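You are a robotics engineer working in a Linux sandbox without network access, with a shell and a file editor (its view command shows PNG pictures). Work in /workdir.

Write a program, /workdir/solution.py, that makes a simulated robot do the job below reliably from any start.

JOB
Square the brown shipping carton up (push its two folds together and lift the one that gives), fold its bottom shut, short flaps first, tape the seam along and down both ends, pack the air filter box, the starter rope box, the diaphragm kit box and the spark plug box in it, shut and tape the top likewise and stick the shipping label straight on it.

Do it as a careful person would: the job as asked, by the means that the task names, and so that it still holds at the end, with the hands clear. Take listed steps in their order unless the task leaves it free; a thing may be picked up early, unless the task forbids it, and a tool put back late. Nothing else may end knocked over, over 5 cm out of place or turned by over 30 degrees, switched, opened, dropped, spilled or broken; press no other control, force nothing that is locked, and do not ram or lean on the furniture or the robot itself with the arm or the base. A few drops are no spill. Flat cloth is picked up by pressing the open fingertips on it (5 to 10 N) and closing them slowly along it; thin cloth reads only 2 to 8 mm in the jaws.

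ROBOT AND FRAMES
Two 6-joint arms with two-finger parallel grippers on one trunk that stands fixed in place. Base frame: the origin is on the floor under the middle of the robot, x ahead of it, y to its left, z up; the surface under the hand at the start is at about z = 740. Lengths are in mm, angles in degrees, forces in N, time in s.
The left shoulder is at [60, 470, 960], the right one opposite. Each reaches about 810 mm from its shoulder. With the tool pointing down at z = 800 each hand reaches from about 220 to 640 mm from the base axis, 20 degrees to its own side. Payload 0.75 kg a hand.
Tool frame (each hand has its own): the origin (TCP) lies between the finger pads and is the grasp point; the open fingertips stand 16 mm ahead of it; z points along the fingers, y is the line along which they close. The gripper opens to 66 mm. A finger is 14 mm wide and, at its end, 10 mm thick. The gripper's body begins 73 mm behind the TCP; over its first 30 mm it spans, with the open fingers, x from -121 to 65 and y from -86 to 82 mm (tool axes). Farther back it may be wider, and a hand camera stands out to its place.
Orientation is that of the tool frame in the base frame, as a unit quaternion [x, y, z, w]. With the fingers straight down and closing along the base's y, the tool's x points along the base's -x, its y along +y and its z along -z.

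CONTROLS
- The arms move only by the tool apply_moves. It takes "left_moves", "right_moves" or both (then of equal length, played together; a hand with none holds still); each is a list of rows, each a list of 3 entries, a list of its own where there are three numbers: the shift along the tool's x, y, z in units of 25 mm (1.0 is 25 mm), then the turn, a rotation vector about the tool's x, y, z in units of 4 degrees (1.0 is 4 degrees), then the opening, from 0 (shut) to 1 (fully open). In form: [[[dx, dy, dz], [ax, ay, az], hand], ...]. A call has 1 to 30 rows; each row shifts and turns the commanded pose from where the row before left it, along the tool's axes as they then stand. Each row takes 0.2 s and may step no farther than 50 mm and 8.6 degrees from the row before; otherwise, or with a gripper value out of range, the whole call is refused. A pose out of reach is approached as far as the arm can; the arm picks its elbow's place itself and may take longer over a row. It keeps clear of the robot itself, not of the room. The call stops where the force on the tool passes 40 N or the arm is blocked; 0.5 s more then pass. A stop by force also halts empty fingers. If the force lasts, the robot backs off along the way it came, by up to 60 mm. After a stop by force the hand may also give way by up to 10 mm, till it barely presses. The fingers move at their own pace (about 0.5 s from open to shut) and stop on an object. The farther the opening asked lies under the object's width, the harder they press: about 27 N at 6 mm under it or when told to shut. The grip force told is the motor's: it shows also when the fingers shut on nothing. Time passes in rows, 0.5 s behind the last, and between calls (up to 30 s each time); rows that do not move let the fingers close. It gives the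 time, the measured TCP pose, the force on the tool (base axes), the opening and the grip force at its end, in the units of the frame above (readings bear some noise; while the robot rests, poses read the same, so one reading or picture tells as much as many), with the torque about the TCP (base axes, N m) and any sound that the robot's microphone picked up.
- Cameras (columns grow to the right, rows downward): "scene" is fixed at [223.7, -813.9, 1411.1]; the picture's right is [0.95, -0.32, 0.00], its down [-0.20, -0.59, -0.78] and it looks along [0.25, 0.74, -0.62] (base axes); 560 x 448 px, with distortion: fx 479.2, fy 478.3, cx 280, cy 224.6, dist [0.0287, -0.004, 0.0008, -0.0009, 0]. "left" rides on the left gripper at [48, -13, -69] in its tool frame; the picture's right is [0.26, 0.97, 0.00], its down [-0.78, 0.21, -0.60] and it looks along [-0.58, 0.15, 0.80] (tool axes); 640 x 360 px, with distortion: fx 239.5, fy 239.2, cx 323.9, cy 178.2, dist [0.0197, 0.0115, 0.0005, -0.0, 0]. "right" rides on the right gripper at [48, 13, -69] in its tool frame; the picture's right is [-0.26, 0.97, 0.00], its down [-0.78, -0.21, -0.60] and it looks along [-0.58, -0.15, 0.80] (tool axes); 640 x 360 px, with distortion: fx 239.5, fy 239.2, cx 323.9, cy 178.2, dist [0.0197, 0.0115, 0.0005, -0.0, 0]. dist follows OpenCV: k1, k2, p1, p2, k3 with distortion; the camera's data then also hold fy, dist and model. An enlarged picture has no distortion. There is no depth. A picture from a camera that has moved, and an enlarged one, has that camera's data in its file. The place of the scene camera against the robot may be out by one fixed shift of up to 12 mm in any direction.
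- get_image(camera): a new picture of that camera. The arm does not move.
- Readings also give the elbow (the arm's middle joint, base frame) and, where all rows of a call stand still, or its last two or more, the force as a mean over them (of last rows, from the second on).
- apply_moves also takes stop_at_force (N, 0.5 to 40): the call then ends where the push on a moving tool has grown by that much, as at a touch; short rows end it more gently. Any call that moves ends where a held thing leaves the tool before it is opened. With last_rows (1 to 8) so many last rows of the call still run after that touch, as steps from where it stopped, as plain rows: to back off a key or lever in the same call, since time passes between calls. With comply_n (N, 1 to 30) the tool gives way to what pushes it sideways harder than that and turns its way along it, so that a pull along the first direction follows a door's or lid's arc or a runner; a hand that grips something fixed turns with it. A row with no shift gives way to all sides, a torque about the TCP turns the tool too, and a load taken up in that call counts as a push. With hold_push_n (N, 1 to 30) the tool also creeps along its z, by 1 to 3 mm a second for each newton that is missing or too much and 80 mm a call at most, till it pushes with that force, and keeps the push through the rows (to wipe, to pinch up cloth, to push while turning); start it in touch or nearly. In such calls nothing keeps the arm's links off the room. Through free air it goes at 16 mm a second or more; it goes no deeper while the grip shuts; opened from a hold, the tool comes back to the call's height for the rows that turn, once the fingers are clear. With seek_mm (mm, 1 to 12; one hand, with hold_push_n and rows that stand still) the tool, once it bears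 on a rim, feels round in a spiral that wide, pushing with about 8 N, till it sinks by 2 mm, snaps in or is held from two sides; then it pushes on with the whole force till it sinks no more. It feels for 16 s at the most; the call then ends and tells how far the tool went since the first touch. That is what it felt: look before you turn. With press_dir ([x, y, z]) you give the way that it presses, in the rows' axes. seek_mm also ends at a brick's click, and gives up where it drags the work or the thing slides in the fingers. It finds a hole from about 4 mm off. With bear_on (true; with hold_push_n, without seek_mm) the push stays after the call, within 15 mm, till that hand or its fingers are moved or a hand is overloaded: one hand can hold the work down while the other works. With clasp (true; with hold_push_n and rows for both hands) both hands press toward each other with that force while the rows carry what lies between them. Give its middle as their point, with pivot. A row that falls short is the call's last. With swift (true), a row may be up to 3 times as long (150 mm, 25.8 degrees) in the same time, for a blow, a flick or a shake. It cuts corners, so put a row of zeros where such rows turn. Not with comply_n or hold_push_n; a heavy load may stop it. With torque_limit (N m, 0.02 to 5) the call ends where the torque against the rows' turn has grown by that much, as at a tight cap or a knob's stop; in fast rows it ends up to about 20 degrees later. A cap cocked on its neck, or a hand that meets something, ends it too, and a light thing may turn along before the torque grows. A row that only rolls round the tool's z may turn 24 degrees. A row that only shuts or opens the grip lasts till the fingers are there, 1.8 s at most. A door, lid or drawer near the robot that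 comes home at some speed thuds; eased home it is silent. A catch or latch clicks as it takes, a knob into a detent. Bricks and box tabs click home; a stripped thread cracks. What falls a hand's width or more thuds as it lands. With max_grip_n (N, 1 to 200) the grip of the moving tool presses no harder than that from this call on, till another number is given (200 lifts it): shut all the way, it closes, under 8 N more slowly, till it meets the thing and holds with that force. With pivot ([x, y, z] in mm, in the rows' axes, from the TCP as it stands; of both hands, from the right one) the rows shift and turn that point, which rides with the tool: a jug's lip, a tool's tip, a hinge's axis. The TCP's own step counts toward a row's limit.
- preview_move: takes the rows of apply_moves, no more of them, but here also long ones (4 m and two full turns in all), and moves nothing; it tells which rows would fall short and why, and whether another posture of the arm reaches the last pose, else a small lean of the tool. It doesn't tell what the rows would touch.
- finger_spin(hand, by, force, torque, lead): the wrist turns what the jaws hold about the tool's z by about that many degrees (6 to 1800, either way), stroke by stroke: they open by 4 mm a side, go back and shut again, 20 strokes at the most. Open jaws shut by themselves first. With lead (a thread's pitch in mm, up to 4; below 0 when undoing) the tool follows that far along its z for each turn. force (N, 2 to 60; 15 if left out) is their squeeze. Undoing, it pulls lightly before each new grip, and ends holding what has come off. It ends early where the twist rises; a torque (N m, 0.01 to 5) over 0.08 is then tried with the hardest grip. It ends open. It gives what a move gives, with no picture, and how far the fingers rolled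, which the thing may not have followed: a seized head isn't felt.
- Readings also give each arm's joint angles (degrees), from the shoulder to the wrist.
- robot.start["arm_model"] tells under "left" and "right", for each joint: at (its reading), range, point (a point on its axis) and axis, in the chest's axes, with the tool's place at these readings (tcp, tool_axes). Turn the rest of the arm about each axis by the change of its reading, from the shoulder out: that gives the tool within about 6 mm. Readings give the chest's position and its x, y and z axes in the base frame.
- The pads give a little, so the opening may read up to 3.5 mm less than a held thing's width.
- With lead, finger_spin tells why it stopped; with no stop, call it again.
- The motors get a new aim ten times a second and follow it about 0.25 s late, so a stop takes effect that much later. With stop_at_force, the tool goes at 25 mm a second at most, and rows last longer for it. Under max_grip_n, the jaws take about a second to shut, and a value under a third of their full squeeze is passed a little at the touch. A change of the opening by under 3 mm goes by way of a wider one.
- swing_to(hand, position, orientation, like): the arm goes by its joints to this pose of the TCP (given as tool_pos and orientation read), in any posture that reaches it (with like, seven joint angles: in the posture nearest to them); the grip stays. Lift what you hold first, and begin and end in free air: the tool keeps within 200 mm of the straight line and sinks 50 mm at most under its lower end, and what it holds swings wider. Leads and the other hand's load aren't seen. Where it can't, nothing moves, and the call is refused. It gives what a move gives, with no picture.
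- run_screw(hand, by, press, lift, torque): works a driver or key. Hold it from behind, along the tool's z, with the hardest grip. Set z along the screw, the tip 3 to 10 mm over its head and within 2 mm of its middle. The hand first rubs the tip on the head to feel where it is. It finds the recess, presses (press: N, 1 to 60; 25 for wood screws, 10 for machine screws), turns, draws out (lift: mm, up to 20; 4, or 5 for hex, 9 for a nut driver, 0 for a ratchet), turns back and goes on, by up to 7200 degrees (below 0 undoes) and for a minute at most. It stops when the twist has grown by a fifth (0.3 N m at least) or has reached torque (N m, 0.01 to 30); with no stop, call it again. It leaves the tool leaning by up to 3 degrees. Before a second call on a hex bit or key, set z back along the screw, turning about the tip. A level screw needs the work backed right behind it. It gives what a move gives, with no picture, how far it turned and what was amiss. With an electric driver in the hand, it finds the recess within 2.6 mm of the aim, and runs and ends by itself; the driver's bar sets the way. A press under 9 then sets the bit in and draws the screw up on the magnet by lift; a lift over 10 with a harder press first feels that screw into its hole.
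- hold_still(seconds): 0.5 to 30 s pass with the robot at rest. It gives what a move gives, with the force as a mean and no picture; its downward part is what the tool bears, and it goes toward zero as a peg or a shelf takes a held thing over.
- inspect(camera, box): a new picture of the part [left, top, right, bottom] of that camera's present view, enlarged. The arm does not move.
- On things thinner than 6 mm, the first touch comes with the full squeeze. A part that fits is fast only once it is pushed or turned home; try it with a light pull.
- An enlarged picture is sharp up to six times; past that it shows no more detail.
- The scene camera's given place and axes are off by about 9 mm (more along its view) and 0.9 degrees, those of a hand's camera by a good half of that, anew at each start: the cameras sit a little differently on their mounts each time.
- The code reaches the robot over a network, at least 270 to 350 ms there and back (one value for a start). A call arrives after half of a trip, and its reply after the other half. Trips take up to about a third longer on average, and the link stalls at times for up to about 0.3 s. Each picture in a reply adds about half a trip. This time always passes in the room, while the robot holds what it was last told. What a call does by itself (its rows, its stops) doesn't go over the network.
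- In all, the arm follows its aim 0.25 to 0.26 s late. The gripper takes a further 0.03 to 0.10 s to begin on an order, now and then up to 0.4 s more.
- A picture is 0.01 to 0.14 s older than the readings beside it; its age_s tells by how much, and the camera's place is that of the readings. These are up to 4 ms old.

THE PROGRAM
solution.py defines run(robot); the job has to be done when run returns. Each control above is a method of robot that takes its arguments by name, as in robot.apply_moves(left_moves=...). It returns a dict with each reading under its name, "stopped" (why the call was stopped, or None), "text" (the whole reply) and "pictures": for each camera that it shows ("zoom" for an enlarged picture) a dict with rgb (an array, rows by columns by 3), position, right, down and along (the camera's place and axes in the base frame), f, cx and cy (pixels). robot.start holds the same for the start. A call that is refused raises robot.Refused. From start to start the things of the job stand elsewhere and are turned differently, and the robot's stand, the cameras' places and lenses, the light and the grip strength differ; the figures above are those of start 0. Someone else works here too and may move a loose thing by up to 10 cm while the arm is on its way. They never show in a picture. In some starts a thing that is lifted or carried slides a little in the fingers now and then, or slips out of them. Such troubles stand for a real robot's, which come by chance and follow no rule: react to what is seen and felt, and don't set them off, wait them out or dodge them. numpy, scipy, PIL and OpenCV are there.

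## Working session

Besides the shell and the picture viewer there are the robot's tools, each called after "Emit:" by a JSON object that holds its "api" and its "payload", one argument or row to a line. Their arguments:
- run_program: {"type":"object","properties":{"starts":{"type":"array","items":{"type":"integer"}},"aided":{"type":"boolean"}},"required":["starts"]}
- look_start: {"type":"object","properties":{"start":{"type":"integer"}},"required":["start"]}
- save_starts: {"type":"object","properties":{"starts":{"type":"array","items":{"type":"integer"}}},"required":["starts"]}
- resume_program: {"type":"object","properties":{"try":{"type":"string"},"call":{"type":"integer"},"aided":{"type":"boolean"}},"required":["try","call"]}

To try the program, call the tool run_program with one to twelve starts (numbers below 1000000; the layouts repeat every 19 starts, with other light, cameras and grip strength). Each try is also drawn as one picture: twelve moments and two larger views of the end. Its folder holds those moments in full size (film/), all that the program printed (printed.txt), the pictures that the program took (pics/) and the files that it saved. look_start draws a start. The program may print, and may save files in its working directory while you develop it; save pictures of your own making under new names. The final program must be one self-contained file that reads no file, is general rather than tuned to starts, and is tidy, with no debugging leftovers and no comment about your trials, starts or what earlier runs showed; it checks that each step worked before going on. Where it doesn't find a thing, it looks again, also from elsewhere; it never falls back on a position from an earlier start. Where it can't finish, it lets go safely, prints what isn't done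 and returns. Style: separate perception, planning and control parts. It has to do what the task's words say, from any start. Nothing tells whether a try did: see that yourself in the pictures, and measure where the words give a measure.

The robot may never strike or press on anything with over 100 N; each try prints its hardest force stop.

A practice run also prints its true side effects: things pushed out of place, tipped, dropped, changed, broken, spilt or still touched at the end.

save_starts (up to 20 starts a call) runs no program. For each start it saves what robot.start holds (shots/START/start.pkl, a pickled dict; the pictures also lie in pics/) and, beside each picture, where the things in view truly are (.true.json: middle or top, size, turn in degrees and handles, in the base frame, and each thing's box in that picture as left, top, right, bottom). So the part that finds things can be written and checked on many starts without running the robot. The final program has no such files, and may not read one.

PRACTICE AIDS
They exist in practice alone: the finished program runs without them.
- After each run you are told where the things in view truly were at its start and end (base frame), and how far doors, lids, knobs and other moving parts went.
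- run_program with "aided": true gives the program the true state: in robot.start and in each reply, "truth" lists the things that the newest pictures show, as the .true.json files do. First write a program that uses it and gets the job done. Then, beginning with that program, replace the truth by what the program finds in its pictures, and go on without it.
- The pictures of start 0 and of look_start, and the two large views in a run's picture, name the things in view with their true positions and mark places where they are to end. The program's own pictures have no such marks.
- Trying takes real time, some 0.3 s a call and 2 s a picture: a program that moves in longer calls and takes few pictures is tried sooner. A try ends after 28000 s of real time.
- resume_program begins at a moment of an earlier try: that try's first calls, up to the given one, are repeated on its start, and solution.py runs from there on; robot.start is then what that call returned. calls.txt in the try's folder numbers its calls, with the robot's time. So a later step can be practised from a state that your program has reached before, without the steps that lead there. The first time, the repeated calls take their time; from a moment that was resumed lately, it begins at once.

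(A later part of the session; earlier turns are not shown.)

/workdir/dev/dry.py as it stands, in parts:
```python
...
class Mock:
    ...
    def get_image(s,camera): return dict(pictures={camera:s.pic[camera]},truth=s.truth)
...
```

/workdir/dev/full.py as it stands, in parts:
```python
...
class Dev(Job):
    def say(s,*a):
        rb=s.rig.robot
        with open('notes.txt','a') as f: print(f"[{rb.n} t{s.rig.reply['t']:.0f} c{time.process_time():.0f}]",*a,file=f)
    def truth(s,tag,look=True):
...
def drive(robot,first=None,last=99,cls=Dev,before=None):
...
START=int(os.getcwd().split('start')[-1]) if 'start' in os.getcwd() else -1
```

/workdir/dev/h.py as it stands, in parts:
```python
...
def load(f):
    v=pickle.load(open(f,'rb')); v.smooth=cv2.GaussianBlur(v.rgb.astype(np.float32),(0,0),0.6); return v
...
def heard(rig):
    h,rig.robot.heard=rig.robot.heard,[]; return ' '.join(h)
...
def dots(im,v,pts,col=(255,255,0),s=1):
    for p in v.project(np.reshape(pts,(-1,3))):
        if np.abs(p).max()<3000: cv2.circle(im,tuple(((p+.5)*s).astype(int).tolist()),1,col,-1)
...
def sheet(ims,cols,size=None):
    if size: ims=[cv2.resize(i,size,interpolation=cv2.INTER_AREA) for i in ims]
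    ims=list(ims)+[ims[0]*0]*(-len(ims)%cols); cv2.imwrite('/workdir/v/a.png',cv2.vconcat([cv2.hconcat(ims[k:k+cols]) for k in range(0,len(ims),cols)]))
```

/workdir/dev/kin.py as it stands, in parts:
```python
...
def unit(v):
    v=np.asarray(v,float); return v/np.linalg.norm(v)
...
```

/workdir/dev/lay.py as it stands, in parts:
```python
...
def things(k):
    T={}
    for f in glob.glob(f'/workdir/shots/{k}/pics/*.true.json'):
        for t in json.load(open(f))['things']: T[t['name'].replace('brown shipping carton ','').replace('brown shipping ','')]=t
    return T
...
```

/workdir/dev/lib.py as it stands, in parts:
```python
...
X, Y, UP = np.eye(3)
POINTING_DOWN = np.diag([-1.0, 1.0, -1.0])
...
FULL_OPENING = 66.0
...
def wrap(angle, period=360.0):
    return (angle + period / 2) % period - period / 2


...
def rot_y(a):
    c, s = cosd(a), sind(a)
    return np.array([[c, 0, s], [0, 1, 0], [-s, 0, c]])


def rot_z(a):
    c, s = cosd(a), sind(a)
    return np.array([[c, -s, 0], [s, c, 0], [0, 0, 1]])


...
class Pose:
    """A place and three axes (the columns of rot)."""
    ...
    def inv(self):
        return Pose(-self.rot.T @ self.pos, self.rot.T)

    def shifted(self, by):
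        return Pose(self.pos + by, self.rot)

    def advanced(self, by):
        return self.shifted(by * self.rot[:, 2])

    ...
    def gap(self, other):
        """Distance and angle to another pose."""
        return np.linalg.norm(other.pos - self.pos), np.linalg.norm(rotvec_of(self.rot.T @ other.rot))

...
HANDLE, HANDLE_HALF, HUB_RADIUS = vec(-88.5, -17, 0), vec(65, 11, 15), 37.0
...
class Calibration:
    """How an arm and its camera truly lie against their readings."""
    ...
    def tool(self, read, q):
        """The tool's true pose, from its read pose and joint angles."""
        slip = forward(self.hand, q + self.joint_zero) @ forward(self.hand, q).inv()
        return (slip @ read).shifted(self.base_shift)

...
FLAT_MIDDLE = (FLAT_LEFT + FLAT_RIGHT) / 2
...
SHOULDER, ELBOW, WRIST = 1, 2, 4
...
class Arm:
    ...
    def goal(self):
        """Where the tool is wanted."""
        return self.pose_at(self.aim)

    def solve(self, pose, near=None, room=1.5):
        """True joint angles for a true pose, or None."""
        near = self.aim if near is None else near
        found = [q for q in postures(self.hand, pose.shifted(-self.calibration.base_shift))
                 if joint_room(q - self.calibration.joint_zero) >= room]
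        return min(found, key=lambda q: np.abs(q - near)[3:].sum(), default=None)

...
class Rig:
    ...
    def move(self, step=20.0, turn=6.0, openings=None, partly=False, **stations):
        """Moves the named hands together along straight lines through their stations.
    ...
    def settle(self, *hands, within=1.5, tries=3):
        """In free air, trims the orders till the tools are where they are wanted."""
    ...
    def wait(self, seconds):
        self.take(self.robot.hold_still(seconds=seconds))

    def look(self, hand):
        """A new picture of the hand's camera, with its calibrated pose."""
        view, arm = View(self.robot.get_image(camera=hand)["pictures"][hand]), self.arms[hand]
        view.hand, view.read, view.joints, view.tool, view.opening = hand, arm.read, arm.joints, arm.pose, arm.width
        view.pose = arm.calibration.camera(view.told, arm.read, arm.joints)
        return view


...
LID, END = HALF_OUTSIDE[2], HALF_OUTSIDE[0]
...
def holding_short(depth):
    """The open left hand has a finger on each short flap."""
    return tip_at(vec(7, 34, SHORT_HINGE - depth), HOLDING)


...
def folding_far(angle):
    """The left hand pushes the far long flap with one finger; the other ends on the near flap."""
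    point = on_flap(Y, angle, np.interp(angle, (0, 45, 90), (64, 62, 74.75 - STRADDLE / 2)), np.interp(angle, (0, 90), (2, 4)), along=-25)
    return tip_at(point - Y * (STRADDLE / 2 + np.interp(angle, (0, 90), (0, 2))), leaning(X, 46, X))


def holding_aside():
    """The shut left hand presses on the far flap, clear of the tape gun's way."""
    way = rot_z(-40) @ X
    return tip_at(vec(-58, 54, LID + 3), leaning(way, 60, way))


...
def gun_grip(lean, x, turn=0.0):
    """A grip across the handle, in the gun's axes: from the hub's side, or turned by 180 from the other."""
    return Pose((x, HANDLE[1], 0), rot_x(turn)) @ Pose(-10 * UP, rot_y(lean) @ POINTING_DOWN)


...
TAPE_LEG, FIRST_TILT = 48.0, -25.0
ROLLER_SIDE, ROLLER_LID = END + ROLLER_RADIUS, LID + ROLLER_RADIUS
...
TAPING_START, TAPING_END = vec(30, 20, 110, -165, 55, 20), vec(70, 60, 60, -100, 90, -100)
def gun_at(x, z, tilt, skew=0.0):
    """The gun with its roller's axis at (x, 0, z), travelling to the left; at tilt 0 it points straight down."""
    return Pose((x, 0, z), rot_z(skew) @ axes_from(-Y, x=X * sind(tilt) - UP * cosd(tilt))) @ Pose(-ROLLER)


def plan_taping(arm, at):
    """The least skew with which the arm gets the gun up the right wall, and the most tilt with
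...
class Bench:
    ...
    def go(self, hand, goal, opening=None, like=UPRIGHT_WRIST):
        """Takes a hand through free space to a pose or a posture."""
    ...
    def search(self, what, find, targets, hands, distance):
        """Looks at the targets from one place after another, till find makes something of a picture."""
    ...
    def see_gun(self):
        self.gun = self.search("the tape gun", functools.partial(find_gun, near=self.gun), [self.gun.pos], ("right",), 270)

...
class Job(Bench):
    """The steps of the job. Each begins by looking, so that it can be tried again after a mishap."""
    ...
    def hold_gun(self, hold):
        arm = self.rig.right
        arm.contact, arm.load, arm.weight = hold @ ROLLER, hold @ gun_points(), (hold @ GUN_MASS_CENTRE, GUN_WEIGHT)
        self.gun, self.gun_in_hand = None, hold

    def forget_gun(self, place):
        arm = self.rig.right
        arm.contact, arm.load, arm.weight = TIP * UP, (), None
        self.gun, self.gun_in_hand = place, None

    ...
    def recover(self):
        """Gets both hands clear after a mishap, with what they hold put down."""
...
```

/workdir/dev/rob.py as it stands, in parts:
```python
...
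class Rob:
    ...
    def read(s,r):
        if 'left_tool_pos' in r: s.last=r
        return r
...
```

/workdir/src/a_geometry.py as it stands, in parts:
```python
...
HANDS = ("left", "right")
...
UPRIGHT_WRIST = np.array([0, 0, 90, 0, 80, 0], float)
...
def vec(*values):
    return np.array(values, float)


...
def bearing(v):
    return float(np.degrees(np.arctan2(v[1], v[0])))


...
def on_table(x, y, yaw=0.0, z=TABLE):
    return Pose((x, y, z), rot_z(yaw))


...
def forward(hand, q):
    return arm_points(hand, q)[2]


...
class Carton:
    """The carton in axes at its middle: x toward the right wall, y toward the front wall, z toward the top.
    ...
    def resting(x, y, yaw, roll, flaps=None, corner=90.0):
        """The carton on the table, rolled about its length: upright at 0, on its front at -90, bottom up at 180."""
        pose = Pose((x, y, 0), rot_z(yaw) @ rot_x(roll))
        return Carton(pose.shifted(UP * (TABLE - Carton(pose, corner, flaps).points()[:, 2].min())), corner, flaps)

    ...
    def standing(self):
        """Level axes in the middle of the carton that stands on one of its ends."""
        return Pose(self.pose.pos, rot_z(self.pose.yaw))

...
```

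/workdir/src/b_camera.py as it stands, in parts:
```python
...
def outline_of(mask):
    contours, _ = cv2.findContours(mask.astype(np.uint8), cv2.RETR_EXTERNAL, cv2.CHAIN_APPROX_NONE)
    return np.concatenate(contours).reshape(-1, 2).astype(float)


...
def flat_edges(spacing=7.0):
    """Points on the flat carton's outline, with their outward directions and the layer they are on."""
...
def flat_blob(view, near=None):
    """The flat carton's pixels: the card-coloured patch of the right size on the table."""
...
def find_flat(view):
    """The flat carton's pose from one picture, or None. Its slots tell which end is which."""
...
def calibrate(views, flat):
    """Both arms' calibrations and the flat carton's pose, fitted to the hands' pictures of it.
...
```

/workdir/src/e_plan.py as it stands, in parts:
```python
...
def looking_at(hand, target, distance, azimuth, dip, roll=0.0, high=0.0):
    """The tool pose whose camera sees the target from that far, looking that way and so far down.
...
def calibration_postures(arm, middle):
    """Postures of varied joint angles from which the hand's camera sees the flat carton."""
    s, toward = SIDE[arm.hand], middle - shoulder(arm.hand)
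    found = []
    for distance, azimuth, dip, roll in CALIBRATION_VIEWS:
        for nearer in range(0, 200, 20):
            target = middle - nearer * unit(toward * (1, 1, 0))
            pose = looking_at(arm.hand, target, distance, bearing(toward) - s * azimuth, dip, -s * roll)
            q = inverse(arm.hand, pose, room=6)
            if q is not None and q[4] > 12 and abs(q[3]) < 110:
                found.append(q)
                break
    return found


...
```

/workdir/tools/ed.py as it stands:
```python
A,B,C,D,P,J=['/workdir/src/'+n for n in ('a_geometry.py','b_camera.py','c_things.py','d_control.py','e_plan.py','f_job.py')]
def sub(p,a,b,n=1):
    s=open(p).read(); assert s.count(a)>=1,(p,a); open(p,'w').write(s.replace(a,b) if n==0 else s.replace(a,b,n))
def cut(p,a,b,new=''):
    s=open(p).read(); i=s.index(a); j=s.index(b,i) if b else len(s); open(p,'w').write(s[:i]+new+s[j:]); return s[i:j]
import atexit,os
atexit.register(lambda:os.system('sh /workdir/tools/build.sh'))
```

```bash
cd /workdir; cat src/b_camera.py
```

```text
# ======================================================================================
# Perception: cameras and their calibration
# ======================================================================================

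class View:
    """One picture with its camera; the camera's axes are right, down and along."""

    def __init__(self, picture):
        self.rgb = np.asarray(picture["rgb"])
        u, _, vt = np.linalg.svd(np.column_stack([picture[k] for k in ("right", "down", "along")]))
        self.pose = self.told = Pose(picture["position"], u @ vt)
        self.focal = vec(picture["f"], picture.get("fy", picture["f"]))
        self.centre = vec(picture["cx"], picture["cy"]) - 0.5
        self.dist = np.array(picture.get("dist", np.zeros(5)), float)
        self.smooth = cv2.GaussianBlur(self.rgb.astype(np.float32), (0, 0), 0.6)
        self.size = vec(self.rgb.shape[1], self.rgb.shape[0])

    def masks(self):
        return colour_masks(self)

    def project(self, points, pose=None):
        pose = pose or self.pose
        local = (np.asarray(points, float) - pose.pos) @ pose.rot
        depth = np.maximum(local[..., 2], 1.0)
        x, y = local[..., 0] / depth, local[..., 1] / depth
        k1, k2, p1, p2 = self.dist[:4]
        r2 = np.minimum(x * x + y * y, 4.0)
        radial = 1 + k1 * r2 + k2 * r2 * r2
        x, y = x * radial + 2 * p1 * x * y + p2 * (r2 + 2 * x * x), y * radial + p1 * (r2 + 2 * y * y) + 2 * p2 * x * y
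        return np.stack([x, y], -1) * self.focal + self.centre

    def rays(self, pixels, pose=None):
        """Directions of sight through the pixels."""
        flat = (np.asarray(pixels, float).reshape(-1, 1, 2) - self.centre) / self.focal
        flat = cv2.undistortPoints(flat, np.eye(3), self.dist).reshape(-1, 2)
        return np.c_[flat, np.ones(len(flat))] @ (pose or self.pose).rot.T

    def on_level(self, pixels, z, pose=None):
        """Where the pixels lie if they are at height z."""
        pose = pose or self.pose
        rays = self.rays(pixels, pose)
        return pose.pos + rays * ((z - pose.pos[2]) / np.minimum(rays[:, 2:], -1e-3))

    def shows(self, pixels, border=3):
        return ((pixels >= border) & (pixels < self.size - 1 - border)).all(-1)


def sample(image, pixels):
    """The image's values at these (column, row) places."""
    if image.ndim == 3:
        return np.stack([sample(image[..., k], pixels) for k in range(image.shape[2])], -1)
    return map_coordinates(image, [pixels[..., 1], pixels[..., 0]], order=1, mode="nearest")


def grown(mask, by):
    """The mask grown by so many pixels, or shrunk if that is negative."""
    kernel = cv2.getStructuringElement(cv2.MORPH_ELLIPSE, (2 * abs(by) + 1,) * 2)
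    return (cv2.dilate if by > 0 else cv2.erode)(mask.astype(np.uint8), kernel) > 0


def blobs(mask, least):
    """The connected parts of a mask that have at least so many pixels, largest first."""
    count, labels, stats, _ = cv2.connectedComponentsWithStats(mask.astype(np.uint8), connectivity=4)
    order = sorted(range(1, count), key=lambda k: -stats[k, cv2.CC_STAT_AREA])
    return [labels == k for k in order if stats[k, cv2.CC_STAT_AREA] >= least]


def outline_of(mask):
    contours, _ = cv2.findContours(mask.astype(np.uint8), cv2.RETR_EXTERNAL, cv2.CHAIN_APPROX_NONE)
    return np.concatenate(contours).reshape(-1, 2).astype(float)


def pixels_of(mask):
    return np.argwhere(mask)[:, ::-1].astype(float)


def silhouette(view, parts, scale=1):
    """The pixels that convex parts cover, each part given by its corner points."""
    cover = np.zeros((int(view.size[1]) // scale, int(view.size[0]) // scale), np.uint8)
    for part in parts:
        pixels = np.clip((view.project(part) + 0.5) / scale - 0.5, -4000, 4000)
        cv2.fillConvexPoly(cover, cv2.convexHull(np.int32(np.round(8 * pixels))), 1, shift=3)
    return cover > 0


def at_pixels(mask, pixels):
    column, row = np.moveaxis(np.round(pixels).astype(int), -1, 0)
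    return mask[np.clip(row, 0, mask.shape[0] - 1), np.clip(column, 0, mask.shape[1] - 1)]


def softened(residuals, scale):
    """Residuals whose squares make the Cauchy loss, so that stray ones count little."""
    return np.sign(residuals) * np.sqrt(np.log1p((residuals / scale) ** 2))


def finger_mask(view):
    """The dark pixels where the fingers of the camera's own hand are; they take on the colour of things near them."""
    fingers = [finger_points(view.opening, side) for side in (1, -1)]
    parts = [view.tool @ np.concatenate([finger, finger[-4:] * (1.2, 1, 1.5)]) for finger in fingers]
    return grown(silhouette(view, parts), 12) & (view.smooth.max(2) < 75)


def colour_masks(view):
    """The picture's pixels by colour. The table's own green takes out the camera's colour cast."""
    logs, light = np.log(cv2.GaussianBlur(view.smooth, (0, 0), 0.6) + 4), view.smooth.max(2)
    red, blue = logs[..., 0] - logs[..., 1], logs[..., 2] - logs[..., 1]
    table = (np.abs(red + 0.15) < 0.12) & (np.abs(blue + 0.14) < 0.13) & (light > 60)
    if table.mean() > 0.02:
        red, blue = red - np.median(red[table]) - 0.14, blue - np.median(blue[table]) - 0.14
    masks = {"table": np.hypot(red + 0.14, blue + 0.14) < 0.085,
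             "card": (red > 0.05) & (red < 0.44) & (blue < -0.1) & (blue > -0.72) & (light > 45),
             "carton": (red > 0.03) & (red < 0.6) & (red - blue > 0.22),
             "blue": (blue > 0.17) & (red < -0.17),
             "green": (red < -0.33) & (blue < -0.2),
             "red": (red > 0.55) & (blue > -0.5),
             "yellow": (blue < -0.62) & (red < 0.1 - 0.22 * blue) & (red > -0.15),
             "white": (np.hypot(red, blue) < 0.1) & (light > 150)}
    masks["pale"] = (light > 1.2 * np.median(light[table] if table.any() else light)) & ~masks["card"] & ~masks["table"]
    fingers, shade = finger_mask(view), (red < -0.07) & (red + blue < -0.12)
    grey = (light < 85) & (light - view.smooth.min(2) < 8 + 0.12 * light) & ~shade
    return {"robot": grown(grown(grey, -3), 3) | fingers, **{name: mask & (light > 22) & ~fingers for name, mask in masks.items()}}


class Calibration:
    """How an arm and its camera truly lie against their readings."""

    SPREAD = vec(1, 0.6, 0.4, 3, 1.5, 3, 5, 5, 5, 0.5, 0.5, 0.5, 2.5, 2.5, 1)

    def __init__(self, hand, values=np.zeros(15)):
        self.hand, self.values = hand, np.array(values)
        self.joint_zero, self.base_shift = self.values[:6], self.values[12:]
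        self.mount_shift, self.mount_turn = self.values[6:9], rot_of(self.values[9:12])

    def tool(self, read, q):
        """The tool's true pose, from its read pose and joint angles."""
        slip = forward(self.hand, q + self.joint_zero) @ forward(self.hand, q).inv()
        return (slip @ read).shifted(self.base_shift)

    def camera(self, told, read, q):
        mount = read.inv() @ told
        return self.tool(read, q) @ Pose(mount.pos + self.mount_shift, self.mount_turn @ mount.rot)


# The flat carton, in axes at the middle of its lower long wall: x toward the fold that
# rises, y toward the top flaps.
FLAT_LEFT, FLAT_RIGHT, FLAT_HALF_WIDTH, FLAT_TOP = -110.5, 260.5, 127.0, 12.3
FLAT_MIDDLE = (FLAT_LEFT + FLAT_RIGHT) / 2


def flat_edges(spacing=7.0):
    """Points on the flat carton's outline, with their outward directions and the layer they are on."""
    def slope(x):
        return 6.9 + (x + 110) * 0.036

    edges = [((-111, -44, 6.9), (-111, 44, 6.9), (-1, 0, 0), 0), ((261, -47, FLAT_TOP), (261, 47, FLAT_TOP), (1, 0, 0), 0)]
    for s in (1, -1):
        edges += [((-104, 127 * s, 3), (34, 127 * s, 3), (0, s, 0), 1),
                  ((-104, 123.2 * s, slope(-104)), (34, 123.2 * s, slope(34)), (0, s, 0), 2),
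                  ((46, 127 * s, FLAT_TOP), (254, 127 * s, FLAT_TOP), (0, s, 0), 0),
                  ((-108, 54 * s, 6.9), (-108, 120 * s, 6.9), (-1, 0, 0), 0),
                  ((258, 54 * s, FLAT_TOP), (258, 124 * s, FLAT_TOP), (1, 0, 0), 0)]
    rows = [np.r_[point, out, layer] for a, b, out, layer in edges
            for point in np.linspace(a, b, int(np.linalg.norm(np.subtract(a, b)) / spacing) + 1)]
    rows = np.array(rows)
    return rows[:, :3], rows[:, 3:6], rows[:, 6]


def flat_blob(view, near=None):
    """The flat carton's pixels: the card-coloured patch of the right size on the table."""
    best, best_area = None, 25e3
    for blob in blobs(grown(grown(view.masks["card"], 2), -4), 1500):
        points = view.on_level(outline_of(blob), TABLE + 10)[:, :2].astype(np.float32)
        middle, sides, _ = cv2.minAreaRect(points)
        area = cv2.contourArea(cv2.convexHull(points))
        off = np.hypot(*np.subtract(middle, (400, -70) if near is None else near[:2]))
        if off < 260 and max(sides) < 480 and min(sides) < 350 and area > best_area:
            best, best_area = grown(blob, 2), area
    return best


def flat_rim(view, blob):
    """The blob's outline where it is the carton's own, not a finger's or the picture's."""
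    rim = outline_of(blob)[::3]
    return rim[view.shows(rim) & (sample(grown(view.masks["robot"], 6).astype(np.float32), rim) == 0)]


def off_flat_outline(points, flat):
    local = np.abs((flat.inv() @ points)[:, :2] - (FLAT_MIDDLE, 0)) - ((FLAT_RIGHT - FLAT_LEFT) / 2 - 2, FLAT_HALF_WIDTH)
    return np.linalg.norm(np.maximum(local, 0), axis=1) + np.minimum(local.max(1), 0)


def find_flat(view):
    """The flat carton's pose from one picture, or None. Its slots tell which end is which."""
    blob = flat_blob(view)
    if blob is None:
        return None
    points = view.on_level(flat_rim(view, blob), TABLE + 10)
    middle = view.on_level(pixels_of(blob)[::7], TABLE + 10).mean(0)

    def pose(x):
        return on_table(x[0], x[1], x[2]) @ Pose((-FLAT_MIDDLE, 0, 0))

    fits = [least_squares(lambda x: softened(off_flat_outline(points, pose(x)), 12), (middle[0], middle[1], yaw))
            for yaw in range(-180, 0, 30)]
    x = min(fits, key=lambda fit: fit.cost).x
    own = view.masks["robot"].astype(np.float32)

    def slot_depth(flat):
        grid = np.array([[(40 + dx, s * y, 11) for dx in np.arange(-30, 31)] for s in (1, -1) for y in range(65, 115, 6)])
        pixels = view.project(flat @ grid)
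        red = sample(view.smooth[..., 0], pixels)
        clear = (sample(own, pixels).max(1) == 0) & view.shows(pixels).all(1)
        return np.median((np.median(red, 1) - red.min(1))[clear]) if clear.any() else 25.0

    return max((pose(x), pose(x + (0, 0, 180))), key=slot_depth)


def card_edges(view, camera, points, outward, reach):
    """Near each outline point, where bright card ends: the pixels, their normals, and which were found."""
    pixels = view.project(points, camera)
    along = view.project(points + np.cross(outward, UP), camera) - pixels
    normal = np.c_[along[:, 1], -along[:, 0]] / np.linalg.norm(along, axis=1)[:, None]
    normal *= np.sign(((view.project(points + outward, camera) - pixels) * normal).sum(1))[:, None]
    steps = np.arange(-reach, reach + 0.01, 0.25)
    probes, out = pixels[:, None] + steps[:, None] * normal[:, None], normal[:, None]
    red, card = view.smooth[..., 0], view.masks["card"].astype(np.float32)
    drop = sample(red, probes - 0.8 * out) - sample(red, probes + 0.8 * out)
    drop *= (sample(card, probes - 2.5 * out) > 0.5) & (sample(card, probes + 8 * out) < 0.5)
    peak = drop.argmax(1)
    weight = np.maximum(drop - 0.6 * drop.max(1, keepdims=True), 0) * (np.abs(steps - steps[peak, None]) <= 1.5)
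    found = pixels + normal * ((weight @ steps) / (weight.sum(1) + 1e-6))[:, None]
    good = (drop.max(1) > 15) & (peak > 0) & (peak < len(steps) - 1) & view.shows(found)
    return found, normal, good & (sample(grown(view.masks["robot"], 5).astype(np.float32), found) == 0)


def flat_matches(view, camera, flat, reach):
    """Outline points (in the carton's axes) that this picture shows, with their pixels and normals."""
    points, outward, layer = flat_edges()
    lower, upper = (view.project(flat @ points[layer == k], camera) for k in (1, 2))
    out = view.project(flat @ (points + outward)[layer == 2], camera) - upper
    use = layer == 0
    use[layer == 1] = ((lower - upper) * out).sum(1) > 0
    use[layer == 2] = ~use[layer == 1]
    found, normal, good = card_edges(view, camera, flat @ points[use], outward[use] @ flat.rot.T, reach)
    return points[use][good], found[good], normal[good]


def flat_misses(view, camera, flat, matches):
    points, found, normal = matches
    return ((view.project(flat @ points, camera) - found) * normal).sum(1)


def refine_flat(views, flat):
    """The flat carton's pose fitted to its edges in calibrated pictures; None if they do not show it near there."""
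    x = start = vec(*flat.pos[:2], flat.yaw)

    def misses(x):
        return np.concatenate([flat_misses(view, view.pose, on_table(*x), found) for view, found in zip(views, matches)])

    for reach in (12, 5, 3):
        matches = [flat_matches(view, view.pose, on_table(*x), reach) for view in views]
        x = least_squares(lambda x: np.r_[softened(misses(x), reach / 3), (x - start) / (8, 8, 2)], x).x
    return on_table(*x) if (np.abs(misses(x)) < 2.5).sum() > 0.2 * len(flat_edges()[0]) * len(views) else None


def calibrate(views, flat):
    """Both arms' calibrations and the flat carton's pose, fitted to the hands' pictures of it.

    Also gives, for each picture, the part of its outline points that the fit meets within a pixel.
    """
    rims = [(view, flat_blob(view, flat @ (FLAT_MIDDLE, 0, 0))) for view in views]
    rims = [(view, flat_rim(view, blob)) for view, blob in rims if blob is not None]
    start = np.r_[np.zeros(30), flat.pos[:2], flat.yaw]
    spread = np.r_[Calibration.SPREAD, Calibration.SPREAD, 100, 100, 30]

    def unpack(x):
        arms = {hand: Calibration(hand, x[15 * k:15 * k + 15]) for k, hand in enumerate(HANDS)}
        return arms, on_table(*x[30:])

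    def camera(arms, view):
        return arms[view.hand].camera(view.told, view.read, view.joints)

    def rough(x, scale):
        arms, flat = unpack(x)
        off = [off_flat_outline(view.on_level(rim[::2], TABLE + 10, camera(arms, view)), flat) for view, rim in rims]
        return np.r_[0.3 * softened(np.concatenate(off), scale), (x - start) / spread]

    def misses(x, matches):
        arms, flat = unpack(x)
        return [flat_misses(view, camera(arms, view), flat, found) for view, found in zip(views, matches)]

    def fine(x, matches, scale):
        return np.r_[0.5 * softened(np.concatenate(misses(x, matches)), scale), (x - start) / spread]

    x = start
    for scale in (20, 5):
        x = least_squares(rough, x, args=(scale,), x_scale=spread, max_nfev=8).x
    for reach, scale in ((7, 1.5), (3, 0.5), (2, 0.4)):
        arms, flat = unpack(x)
        matches = [flat_matches(view, camera(arms, view), flat, reach) for view in views]
        x = least_squares(fine, x, args=(matches, scale), x_scale=spread, max_nfev=6).x
    return (*unpack(x), [float((np.abs(miss) < 1).sum()) / len(flat_edges()[0]) for miss in misses(x, matches)])
```

```bash
cd /workdir/dev; ls ../runs/072_start74/views | tr '\n' ' '; cat ../runs/072_start74/notes.txt | head; cat > t_k.py <<'E'
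from h import *
run=sys.argv[1]
fs=sorted(glob.glob(f'../runs/{run}/views/*.view'))[:16]
V=[load(f) for f in fs]
print([(os.path.basename(f)[:4],v.hand[0]) for f,v in zip(fs,V)])
flat=find_flat(V[0]); print(flat.pos,flat.yaw, V[0].truth.get('carton'))
ims=[]
for v in V[:15]:
    im=v.rgb[...,::-1].copy(); b=flat_blob(v,flat@(FLAT_MIDDLE,0,0))
    if b is not None: cv2.polylines(im,[np.int32(outline_of(b))],True,(255,0,255))
    dots(im,v,flat@flat_edges()[0]); ims.append(im)
sheet(ims,4,(400,225))
E
python3 t_k.py 072_start74
```

```text
0004.view 0006.view 0008.view 0011.view 0014.view 0016.view 0018.view 0020.view 0023.view 0026.view 0028.view 0030.view 0036.view 0038.view 0040.view 0043.view 0046.view 0048.view 0050.view 0052.view 0055.view 0058.view 0060.view 0062.view 0068.view 0070.view 0072.view 0075.view 0078.view 0080.view 0082.view 0084.view 0087.view 0090.view 0092.view 0094.view 0100.view 0102.view 0104.view 0107.view 0110.view 0112.view 0114.view 0116.view 0119.view 0122.view 0124.view 0126.view [0 t0 c1] == 0 calibrating the arms
[31 t82 c10] FAIL in calibrate_arms the pictures of the flat carton do not agree
[34 t91 c10] recover  
[63 t168 c19] FAIL in calibrate_arms the pictures of the flat carton do not agree
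[66 t178 c19] recover  
[95 t255 c29] FAIL in calibrate_arms the pictures of the flat carton do not agree
[98 t265 c29] recover  
[127 t343 c36] FAIL in calibrate_arms the pictures of the flat carton do not agree
[130 t350 c36] recover  
[('0004', 'r'), ('0006', 'r'), ('0008', 'r'), ('0011', 'r'), ('0014', 'r'), ('0016', 'r'), ('0018', 'r'), ('0020', 'r'), ('0023', 'l'), ('0026', 'l'), ('0028', 'l'), ('0030', 'l'), ('0036', 'r'), ('0038', 'r'), ('0040', 'r'), ('0043', 'r')]
[ 410.5 -138.1  740. ] -78.37536234184813 {'name': 'brown shipping carton', 'centre': [421.0, -128.0, 742.0], 'size': [220.0, 101.0, 4.0], 'yaw': -74.0, 'tilt': 0, 'foot_top_z': [740.0, 743.0]}
```

View /workdir/v/a.png

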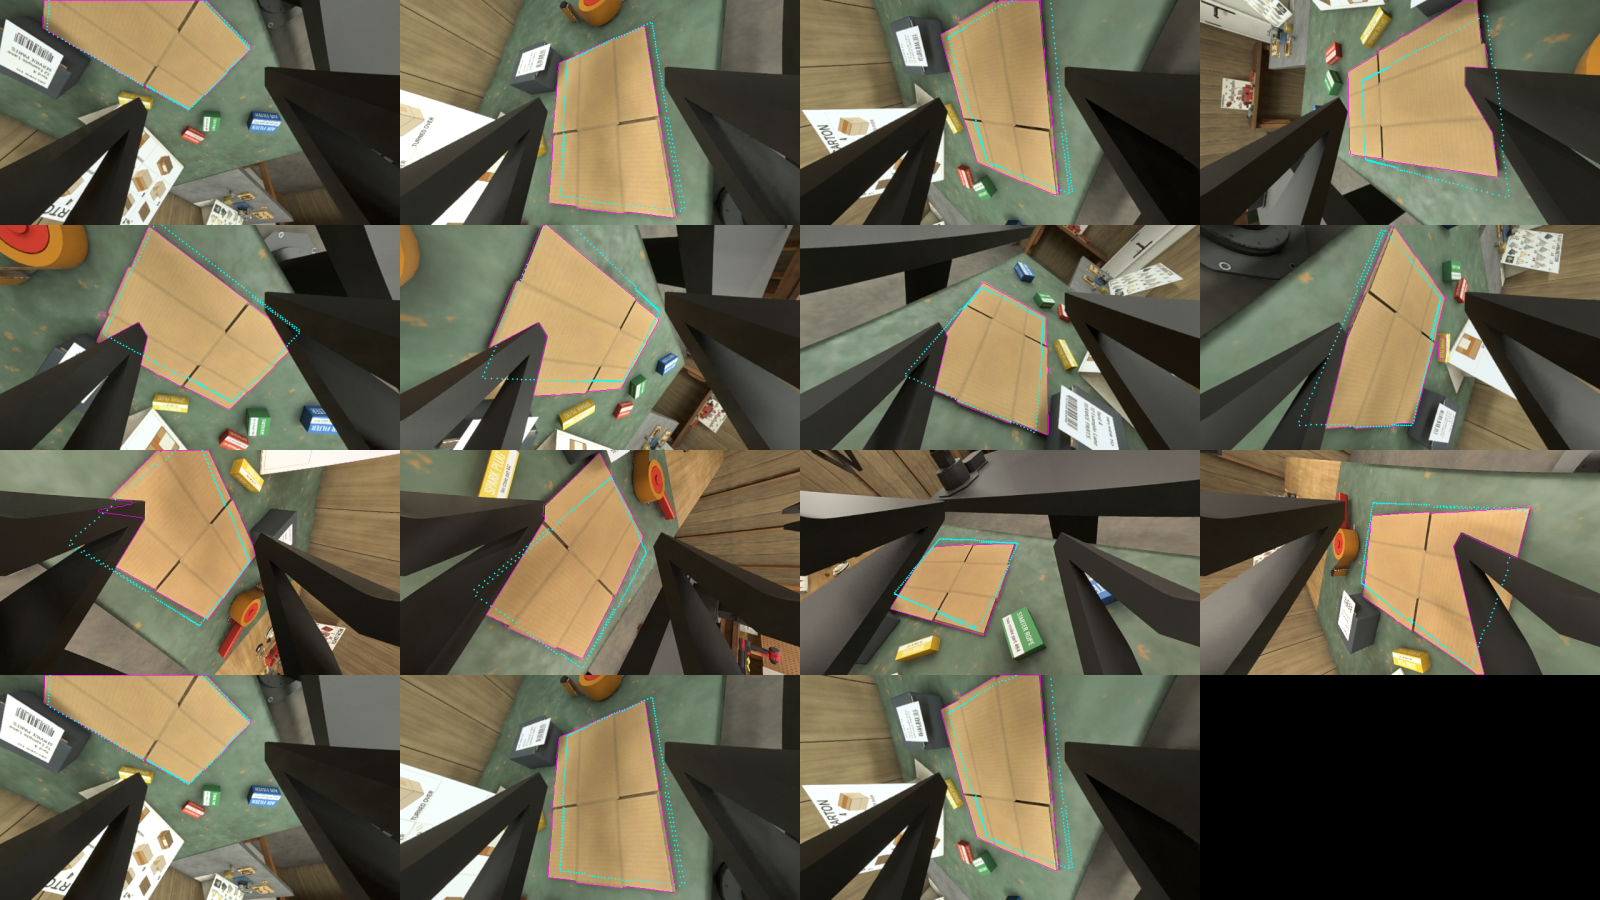

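```bash
cd /workdir/dev; cat lay.py; cat > t_k2.py <<'E'
from h import *
from lay import things
class A:
    def __init__(s,h): s.hand=h
for k in range(19):
    T=things(k); c=T['carton'] if 'carton' in T else T['brown shipping carton']
    flat=on_table(*c['centre'][:2],c['yaw']); m=flat@(FLAT_MIDDLE,0,5)
    print(k,m[:2],[len(calibration_postures(A(h),m+d)) for h in HANDS for d in (vec(0,0,0),vec(15,-15,0))],end=' | ')
E
python3 t_k2.py; grep -n "def inverse" -A14 ../src/a_geometry.py
```

```text
import json,glob,cv2,numpy as np
from lib import *
def things(k):
    T={}
    for f in glob.glob(f'/workdir/shots/{k}/pics/*.true.json'):
        for t in json.load(open(f))['things']: T[t['name'].replace('brown shipping carton ','').replace('brown shipping ','')]=t
    return T
if __name__=='__main__':
    S=0.33; W,H=int(1150*S),int(800*S); im=np.full((H*5,W*4,3),255,np.uint8)
    for k in range(19):
        T=things(k); o=np.array([(k%4)*W,(k//4)*H])
        def px(p): p=np.atleast_2d(p); return (np.c_[(520-p[:,1]),(900-p[:,0])]*S+o).astype(np.int32)
        def rect(P,x0,x1,y0,y1,c,fill=True):
            q=px(P@np.array([(x0,y0,0),(x1,y0,0),(x1,y1,0),(x0,y1,0)])); (cv2.fillPoly(im,[q],c) if fill else cv2.polylines(im,[q],True,c))
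        for x in range(200,900,100): cv2.line(im,tuple(px((x,520))[0]),tuple(px((x,-620))[0]),(225,225,225) if x!=400 else (160,160,160))
        for y in range(-600,600,100): cv2.line(im,tuple(px((150,y))[0]),tuple(px((850,y))[0]),(225,225,225) if y else (160,160,160))
        for n,c in (('carton',(120,170,210)),('air filter box',(200,90,30)),('starter rope box',(40,140,40)),('diaphragm kit box',(40,40,200)),('spark plug box',(0,200,230)),('shipping label',(90,90,90)),('red tape gun',(0,90,255)),('carton leaflet',(200,0,200))):
            if n not in T: continue
            t=T[n]; P=on_table(*t['centre'][:2],t['yaw']); s=t['size']
            if n=='carton': rect(P,-110,260,-127,127,c); rect(P,-110,110,-51,51,(0,0,0),False)
            elif n=='shipping label': rect(P,-60,60,-33,85,c); rect(P,-38,38,-57,57,(200,200,200))
            else: rect(P,-s[0]/2,s[0]/2,-s[1]/2,s[1]/2,c,n not in('red tape gun','carton leaflet'))
        cv2.putText(im,str(k),tuple(o+(5,20)),0,.6,(0,0,0),2)
        print(k,{n[:6]:[int(v) for v in T[n]['centre'][:2]]+[int(T[n]['yaw'])] for n in ('carton','shipping label','red tape gun','carton leaflet') if n in T})
    cv2.imwrite('/workdir/v/a.png',im)
0 [ 420.1 -188.5] [5, 5, 7, 7] | 1 [431.1  -9.4] [7, 7, 7, 7] | 2 [376.1 -92. ] [7, 7, 7, 7] | 3 [ 295.1 -143.7] [7, 7, 7, 7] | 4 [ 405. -120.] [7, 7, 7, 7] | 5 [439.1 -11.1] [7, 7, 7, 7] | 6 [ 405. -120.] [7, 7, 7, 7] | 7 [ 353.7 -104.1] [7, 7, 7, 7] | 8 [382.7  -7.6] [7, 7, 7, 7] | 9 [436.5 -67.7] [7, 7, 7, 7] | 210:def inverse(hand, pose, near=UPRIGHT_WRIST, room=0.0):
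211-    """The reachable posture nearest to the given one, or None."""
212-    found = [q for q in postures(hand, pose) if joint_room(q) >= room]
213-    return min(found, key=lambda q: np.abs(q - near)[3:].sum(), default=None)
214-
215-
216-def line(start, *goals, step=30.0, turn=6.0):
217-    """Poses along straight lines through the goals, in steps of at most that length and turn."""
218-    path = []
219-    for goal in goals:
220-        distance, angle = start.gap(goal)
221-        count = max(1, int(np.ceil(max(distance / step, angle / turn) - 1e-6)))
222-        path += [start.toward(goal, k / count) for k in range(1, count + 1)]
223-        start = goal
224-    return pathTraceback (most recent call last):
  File "/workdir/dev/t_k2.py", line 6, in <module>
    T=things(k); c=T['carton'] if 'carton' in T else T['brown shipping carton']
                                                     ~^^^^^^^^^^^^^^^^^^^^^^^^^
KeyError: 'brown shipping carton'
```

```bash
cd /workdir; PYTHONPATH=tools python3 - <<'E'
from ed import *
sub(P,'''        for nearer in range(0, 200, 20):
            target = middle - nearer * unit(toward * (1, 1, 0))
            pose = looking_at(arm.hand, target, distance, bearing(toward) - s * azimuth, dip, -s * roll)
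''','''        for share, nearer in itertools.product((1, 0.75, 0.5, 0.25), range(0, 200, 20)):
            target = middle - nearer * unit(toward * (1, 1, 0))
            pose = looking_at(arm.hand, target, distance, bearing(toward) - s * share * azimuth, dip, -s * roll)
''')
E
cd dev; cat > t_k2.py <<'E'
from h import *
class A:
    def __init__(s,h): s.hand=h
for x in (290,370,450):
  for y in (-240,-210,-150,0,40):
    print((x,y),[len(calibration_postures(A(h),vec(x,y,745))) for h in HANDS],end=' | ')
V=[load(f) for f in sorted(glob.glob('../runs/072_start74/views/*.view'))[:12]]
flat=find_flat(V[0]); c,f,sh=calibrate(V[1:],flat); print(); print(np.round(sh,2)*100,f.pos,f.yaw)
for q in calibration_postures(A('left'),flat@(FLAT_MIDDLE,0,5)): print(q.round(),forward('left',q).pos.round())
E
python3 t_k2.py
```

```text
(290, -240) [7, 7] | (290, -210) [7, 7] | (290, -150) [7, 7] | (290, 0) [7, 7] | (290, 40) [7, 7] | (370, -240) [6, 7] | (370, -210) [7, 7] | (370, -150) [7, 7] | (370, 0) [7, 7] | (370, 40) [7, 7] | (450, -240) [6, 7] | (450, -210) [6, 7] | (450, -150) [7, 7] | (450, 0) [7, 7] | (450, 40) [7, 7] | 
[73. 63. 58. 61. 57. 56. 59. 54. 61. 48. 57.] [ 421.3 -127.1  740. ] -73.5609683435828
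[ 89.  61.  30. -59. 106. -60.] [230. -63. 954.]
[ 73.  40.  63. -39.  65. -38.] [342. -52. 924.]
[ 41.  50.  53.  49.  38. 161.] [522. -60. 925.]
[ 36.  57.  33.  33. 112. -31.] [410.  85. 924.]
[ 21.  59.  41.  72. 115.  36.] [456. 136. 968.]
[48. 36. 80. 65. 52.  8.] [339. -54. 925.]
```

```bash
cd /workdir/dev; grep -n "def finger_points" -B3 -A10 ../src/a_geometry.py; sed -n 340,360p ../src/a_geometry.py; for d in ../runs/0[5-7]*_start*; do f=$d/log.txt; [ -f $f ] && echo "$(basename $d | cut -d_ -f2) $(grep -o ' g[0-9.-]*,[0-9.-]*$' $f | cut -d, -f2 | sort -n | tail -1)"; done | sort -u | awk '{ if ($2>5) printf "%s:%d ", $1,$2}' | tr ' ' '\n' | sort -u | tr '\n' ' '
cat > t_g.py <<'E'
from h import *
import lib,pickle
d=pickle.load(open('../runs/072_start45/ck_s4.pkl','rb')); arms=d['rig'].arms
for a in arms.values(): a.calibration=Calibration(a.hand)
spots=list(itertools.product(range(388,437,16),range(-60,13,18),(-56,-60,-64,-68)))
okl=[s for s in spots if all(q is not None and q[ELBOW]>29 for q in [arms['left'].solve(Carton.resting(*s,0,{}).standing@p,UPRIGHT_WRIST) for p in (holding_short(18),folding_far(90),holding_aside())])]
print(); print(len(spots),len(okl))
for lean in (-40,-30,-20,-10,0,12,20,28,36):
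    o=[]
    for x in (-70,-62,-54,-46,-38):
        lib.GUN_GRIP=gun_grip(lean,x)
        r=[plan_taping(arms['right'],Carton.resting(*s,0,{}).standing) for s in okl]
        o.append(sum(v is not None for v in r))
    print(lean,o)
E
python3 t_g.py
```

```text
144-    return pose @ (np.array([(x, y, 0) for x in np.linspace(-1, 1, 5) for y in np.linspace(-1, 1, 3) if max(abs(x), abs(y)) == 1]) * half)
145-
146-
147:def finger_points(opening, side):
148-    """Points on one finger, in tool axes, from its tip back."""
149-    return np.array([(k * x, side * (opening / 2 + y * thick), z)
150-                     for x, thick, z in ((4, 5, TIP), (16, 14, -12), (29, 22, -40)) for k in (1, -1) for y in (0, 1)], float)
151-
152-
153-def shoulder(hand):
154-    return vec(60, 470 * SIDE[hand], 960)
155-
156-
157-def arm_points(hand, q):
        for carton, (short, near, far) in zip(cartons, ((8, -8, -8), (60, -8, -8), (88, 52, -8), (88, 52, 52))):
            carton.set_upper(left=short, right=short, near=near, far=far)
        return cartons


# The tape gun, in axes at its middle as it lies: x from the handle to the roller, y toward the roll.
GUN_LEVEL, GUN_WEIGHT = TABLE + 29, 4.5
GUN_MASS_CENTRE, ROLL, ROLL_RADIUS, ROLLER, ROLLER_RADIUS = vec(30, 0, 0), vec(35.5, 8.5, 0), 55.0, vec(141.5, -51, 0), 12.0
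HANDLE, HANDLE_HALF, HUB_RADIUS = vec(-88.5, -17, 0), vec(65, 11, 15), 37.0
GUN_BLOCKS = ([(Pose(HANDLE), HANDLE_HALF), (Pose((110, -38, 0)), vec(44, 25, 29))] +
              [(Pose(ROLL, rot_z(turn)), vec(52, 22, 29)) for turn in range(0, 180, 45)])
# The ways in which it can come to rest: roll up, roll down, and on its edge in three ways.
GUN_RESTS = [Pose(29 * UP), Pose(29 * UP, rot_x(180)),
             *(Pose(height * UP, rot_x(90) @ rot_z(turn)) for height, turn in ((87.5, -130), (46, 7), (50, 159)))]

# Half sizes of the boxes, and of the label, whose y points along it into its feeder.
BOXES = {"air filter box": vec(42, 28, 17), "starter rope box": vec(33, 27, 15),
         "diaphragm kit box": vec(36, 24, 11), "spark plug box": vec(44, 13, 13)}
BOX_COLOURS = dict(zip(BOXES, ("blue", "green", "red", "yellow")))
LABEL_LEVEL, LABEL_HALF = TABLE + 75, vec(38, 57, 0)
FEEDER, FEEDER_HALF = vec(0, 26, -37.5), vec(60, 59, 37.5)
start19:33 start21:25 start22:23 start22:33 start23:26 start23:33 start28:23 start28:26 start41:33 start42:33 start45:33 start47:19 start48:29 start54:33 start57:17 start66:22 start76:21 
80 57
-40 [0, 0, 0, 0, 0]
-30 [0, 0, 0, 0, 0]
-20 [0, 0, 0, 0, 0]
-10 [0, 0, 2, 6, 7]
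0 [13, 20, 27, 28, 32]
12 [41, 44, 44, 50, 53]
20 [48, 51, 53, 53, 55]
28 [53, 53, 54, 55, 56]
36 [53, 54, 55, 56, 56]
```

```bash
cd /workdir/runs; python3 - <<'E'
import re,glob,collections,numpy as np
for d in sorted(glob.glob('0[6-7]*_start*')):
    try: L=open(d+'/log.txt').read().split('\n')
    except: continue
    o=collections.defaultdict(list)
    for l in L:
        m=re.search(r' w([\d.-]+) R.* w([\d.-]+) stop.* g([\d.-]+),([\d.-]+)$',l)
        if m:
            wl,wr,gl,gr=map(float,m.groups())
            if 19<wr<26 and gr>5: o['gun'].append(gr)
            if wr<2 and gr>3: o['shutR'].append(gr)
            if wl>15 and gl>5: o['boxL'].append(gl)
    if o: print(d,{k:(round(np.median(v)),round(max(v))) for k,v in o.items()})
E
grep -n "finger_force\|grip" 072_start76/calls.txt | head -3; python3 - <<'E'
import pickle
d=pickle.load(open('/workdir/shots/0/start.pkl','rb')); print([k for k in d]); print(d['text'][:1500])
E
```

```text
067_start21 {'boxL': (33, 33), 'shutR': (25, 26)}
067_start22 {'boxL': (33, 33), 'shutR': (23, 24)}
067_start23 {'boxL': (33, 34), 'shutR': (26, 27)}
067_start28 {'boxL': (33, 33), 'shutR': (23, 24)}
068_start19 {'boxL': (33, 34), 'shutR': (25, 26), 'gun': (33, 34)}
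068_start22 {'boxL': (33, 34), 'shutR': (25, 26), 'gun': (33, 34)}
068_start23 {'boxL': (33, 33), 'shutR': (26, 26), 'gun': (33, 34)}
068_start28 {'boxL': (33, 34), 'shutR': (26, 26)}
071_start41 {'boxL': (33, 34), 'shutR': (26, 26), 'gun': (33, 34)}
071_start42 {'boxL': (33, 34), 'shutR': (23, 26), 'gun': (33, 34)}
071_start47 {'boxL': (24, 25), 'shutR': (19, 20)}
071_start57 {'boxL': (21, 22), 'shutR': (16, 17)}
072_start45 {'boxL': (33, 33), 'shutR': (26, 28), 'gun': (33, 34)}
072_start48 {'boxL': (29, 30), 'shutR': (23, 23), 'gun': (29, 30)}
072_start54 {'boxL': (33, 34), 'shutR': (25, 26), 'gun': (33, 34)}
072_start66 {'boxL': (21, 22), 'shutR': (16, 17), 'gun': (21, 22)}
072_start76 {'boxL': (21, 22), 'shutR': (16, 17), 'gun': (21, 22)}
['stopped', 'text', 't', 'left_tool_pos', 'left_orientation', 'left_contact_force', 'left_moment', 'left_width', 'left_finger_force', 'left_joint angles', 'left_elbow', 'right_tool_pos', 'right_orientation', 'right_contact_force', 'right_moment', 'right_width', 'right_finger_force', 'right_joint angles', 'right_elbow', 'chest position', 'chest axes', 'pictures', 'arm_model']
t: 0.0
left_tool_pos: [334.9, 110.6, 1008.7]
left_orientation: [0.002, 1.0, 0.007, -0.005]
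left_contact_force: [0.2, -0.4, -0.7]
left_moment: [0.02, -0.04, -0.05]
left_width: 66.0
left_finger_force: 0.0
left_joint angles: [52.6, 19.5, 0.0, 73.3, 0.0, 88.2, 52.3]
left_elbow: [157.1, 344.1, 1220.3]
right_tool_pos: [327.3, -259.4, 1073.7]
right_orientation: [-0.001, 1.0, -0.004, -0.005]
right_contact_force: [-0.7, -0.1, 0.0]
right_moment: [0.01, -0.01, -0.02]
right_width: 66.0
right_finger_force: 0.1
right_joint angles: [38.2, -3.1, 0.0, 91.1, 0.0, 92.8, 38.0]
right_elbow: [95.8, -442.4, 1263.8]
chest position: [0.0, 0.0, 959.8]
chest axes: [[1.0, 0.0, 0.0], [0.0, 1.0, 0.0], [0.0, 0.0, 1.0]]
```

```bash
cd /workdir; cat > dev/x_grip.py <<'E'
from full import *
import lib
def grip_of(lean,x,z=-10): return Pose((x,HANDLE[1],z),rot_y(lean)@POINTING_DOWN)
def slip(job,grip,tag):
    rig=job.rig; v=rig.look('right')
    if 'red tape gun' not in rig.robot.fresh: rig.robot.get_image(camera='scene')
    g=rig.robot.truth['red tape gun']; G=rig.right.pose@grip.inv()
    c,hd=(G.inv()@np.array(p,float) for p in (g['centre'],g['handles'][0])); d=c-hd
    pitch=np.degrees(np.arctan2(-d[2],d[0])); yaw=wrap(bearing(d)-bearing(-HANDLE))
    job.say(f"   {tag} pitch{pitch:.0f} yaw{yaw:.0f} hd{(hd-HANDLE).round()} w{rig.right.width} off{(rig.right.pose.pos-rig.right.goal.pos).round()}",heard(rig))
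    R=rot_y(pitch)@rot_z(yaw); return grip.inv()@Pose(hd-R@HANDLE,R)
def experiment(robot,grips):
    job=drive(robot,last=1); rig=job.rig; arm=rig.right; home=None
    for spec in grips:
      try:
        grip=grip_of(*spec); job.say('GRIP',spec); Job.see_gun(job); home=home or job.gun; tool=job.gun@grip
        job.go('right',tool.advanced(-70),FULL_OPENING); rig.settle('right')
        rig.move(right=[tool],step=15); slip(job,grip,'open')
        rig.grip('right',0,rows=5); slip(job,grip,'shut')
        job.hold_gun(grip.inv()); rig.move(right=[tool.shifted(30*UP)],step=10); rig.move(right=[tool.shifted(110*UP)]); slip(job,grip,'lifted')
        rig.wait(5); H=slip(job,grip,'waited')
        if H.gap(grip.inv())[1]<8:
            at=Carton.resting(420,-28,-62,0,{}).standing.shifted(60*UP)
            job.go('right',at@gun_at(ROLLER_SIDE+30,LID-TAPE_LEG+25,FIRST_TILT)@grip,like=TAPING_START); slip(job,grip,'ready')
            rig.move(right=[at@gun_at(0,LID,20)@grip,at@gun_at(-20,LID,60)@grip],partly=True); slip(job,grip,'tilt60')
            rig.move(right=[at@gun_at(0,LID,20)@grip,at@gun_at(ROLLER_SIDE+30,LID,FIRST_TILT)@grip],partly=True)
            job.go('right',tool.shifted(110*UP)); H=slip(job,grip,'back')
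        job.hold_gun(H); tool=home@H.inv(); job.go('right',tool.shifted(90*UP)); rig.move(right=[tool.shifted(15*UP)]); rig.move(right=[tool],step=4)
        job.forget_gun(home); rig.grip('right',50); rig.move(right=[tool.advanced(-70)])
      except Failure as e:
        job.say('FAIL',e); print('fail',spec,e)
        try: job.recover()
        except Failure: return
E
cat > solution.py <<'E'
import sys; sys.path.insert(0,'/workdir/dev')
from x_grip import *
def run(robot): experiment(robot,{76:[(12,-62),(12,-54),(12,-46),(12,-38),(0,-46),(0,-38)],57:[(22,-62),(22,-54),(22,-46),(30,-62,-4),(12,-54,-13),(22,-38)]}[START])
E
```

```text
(no output)
```

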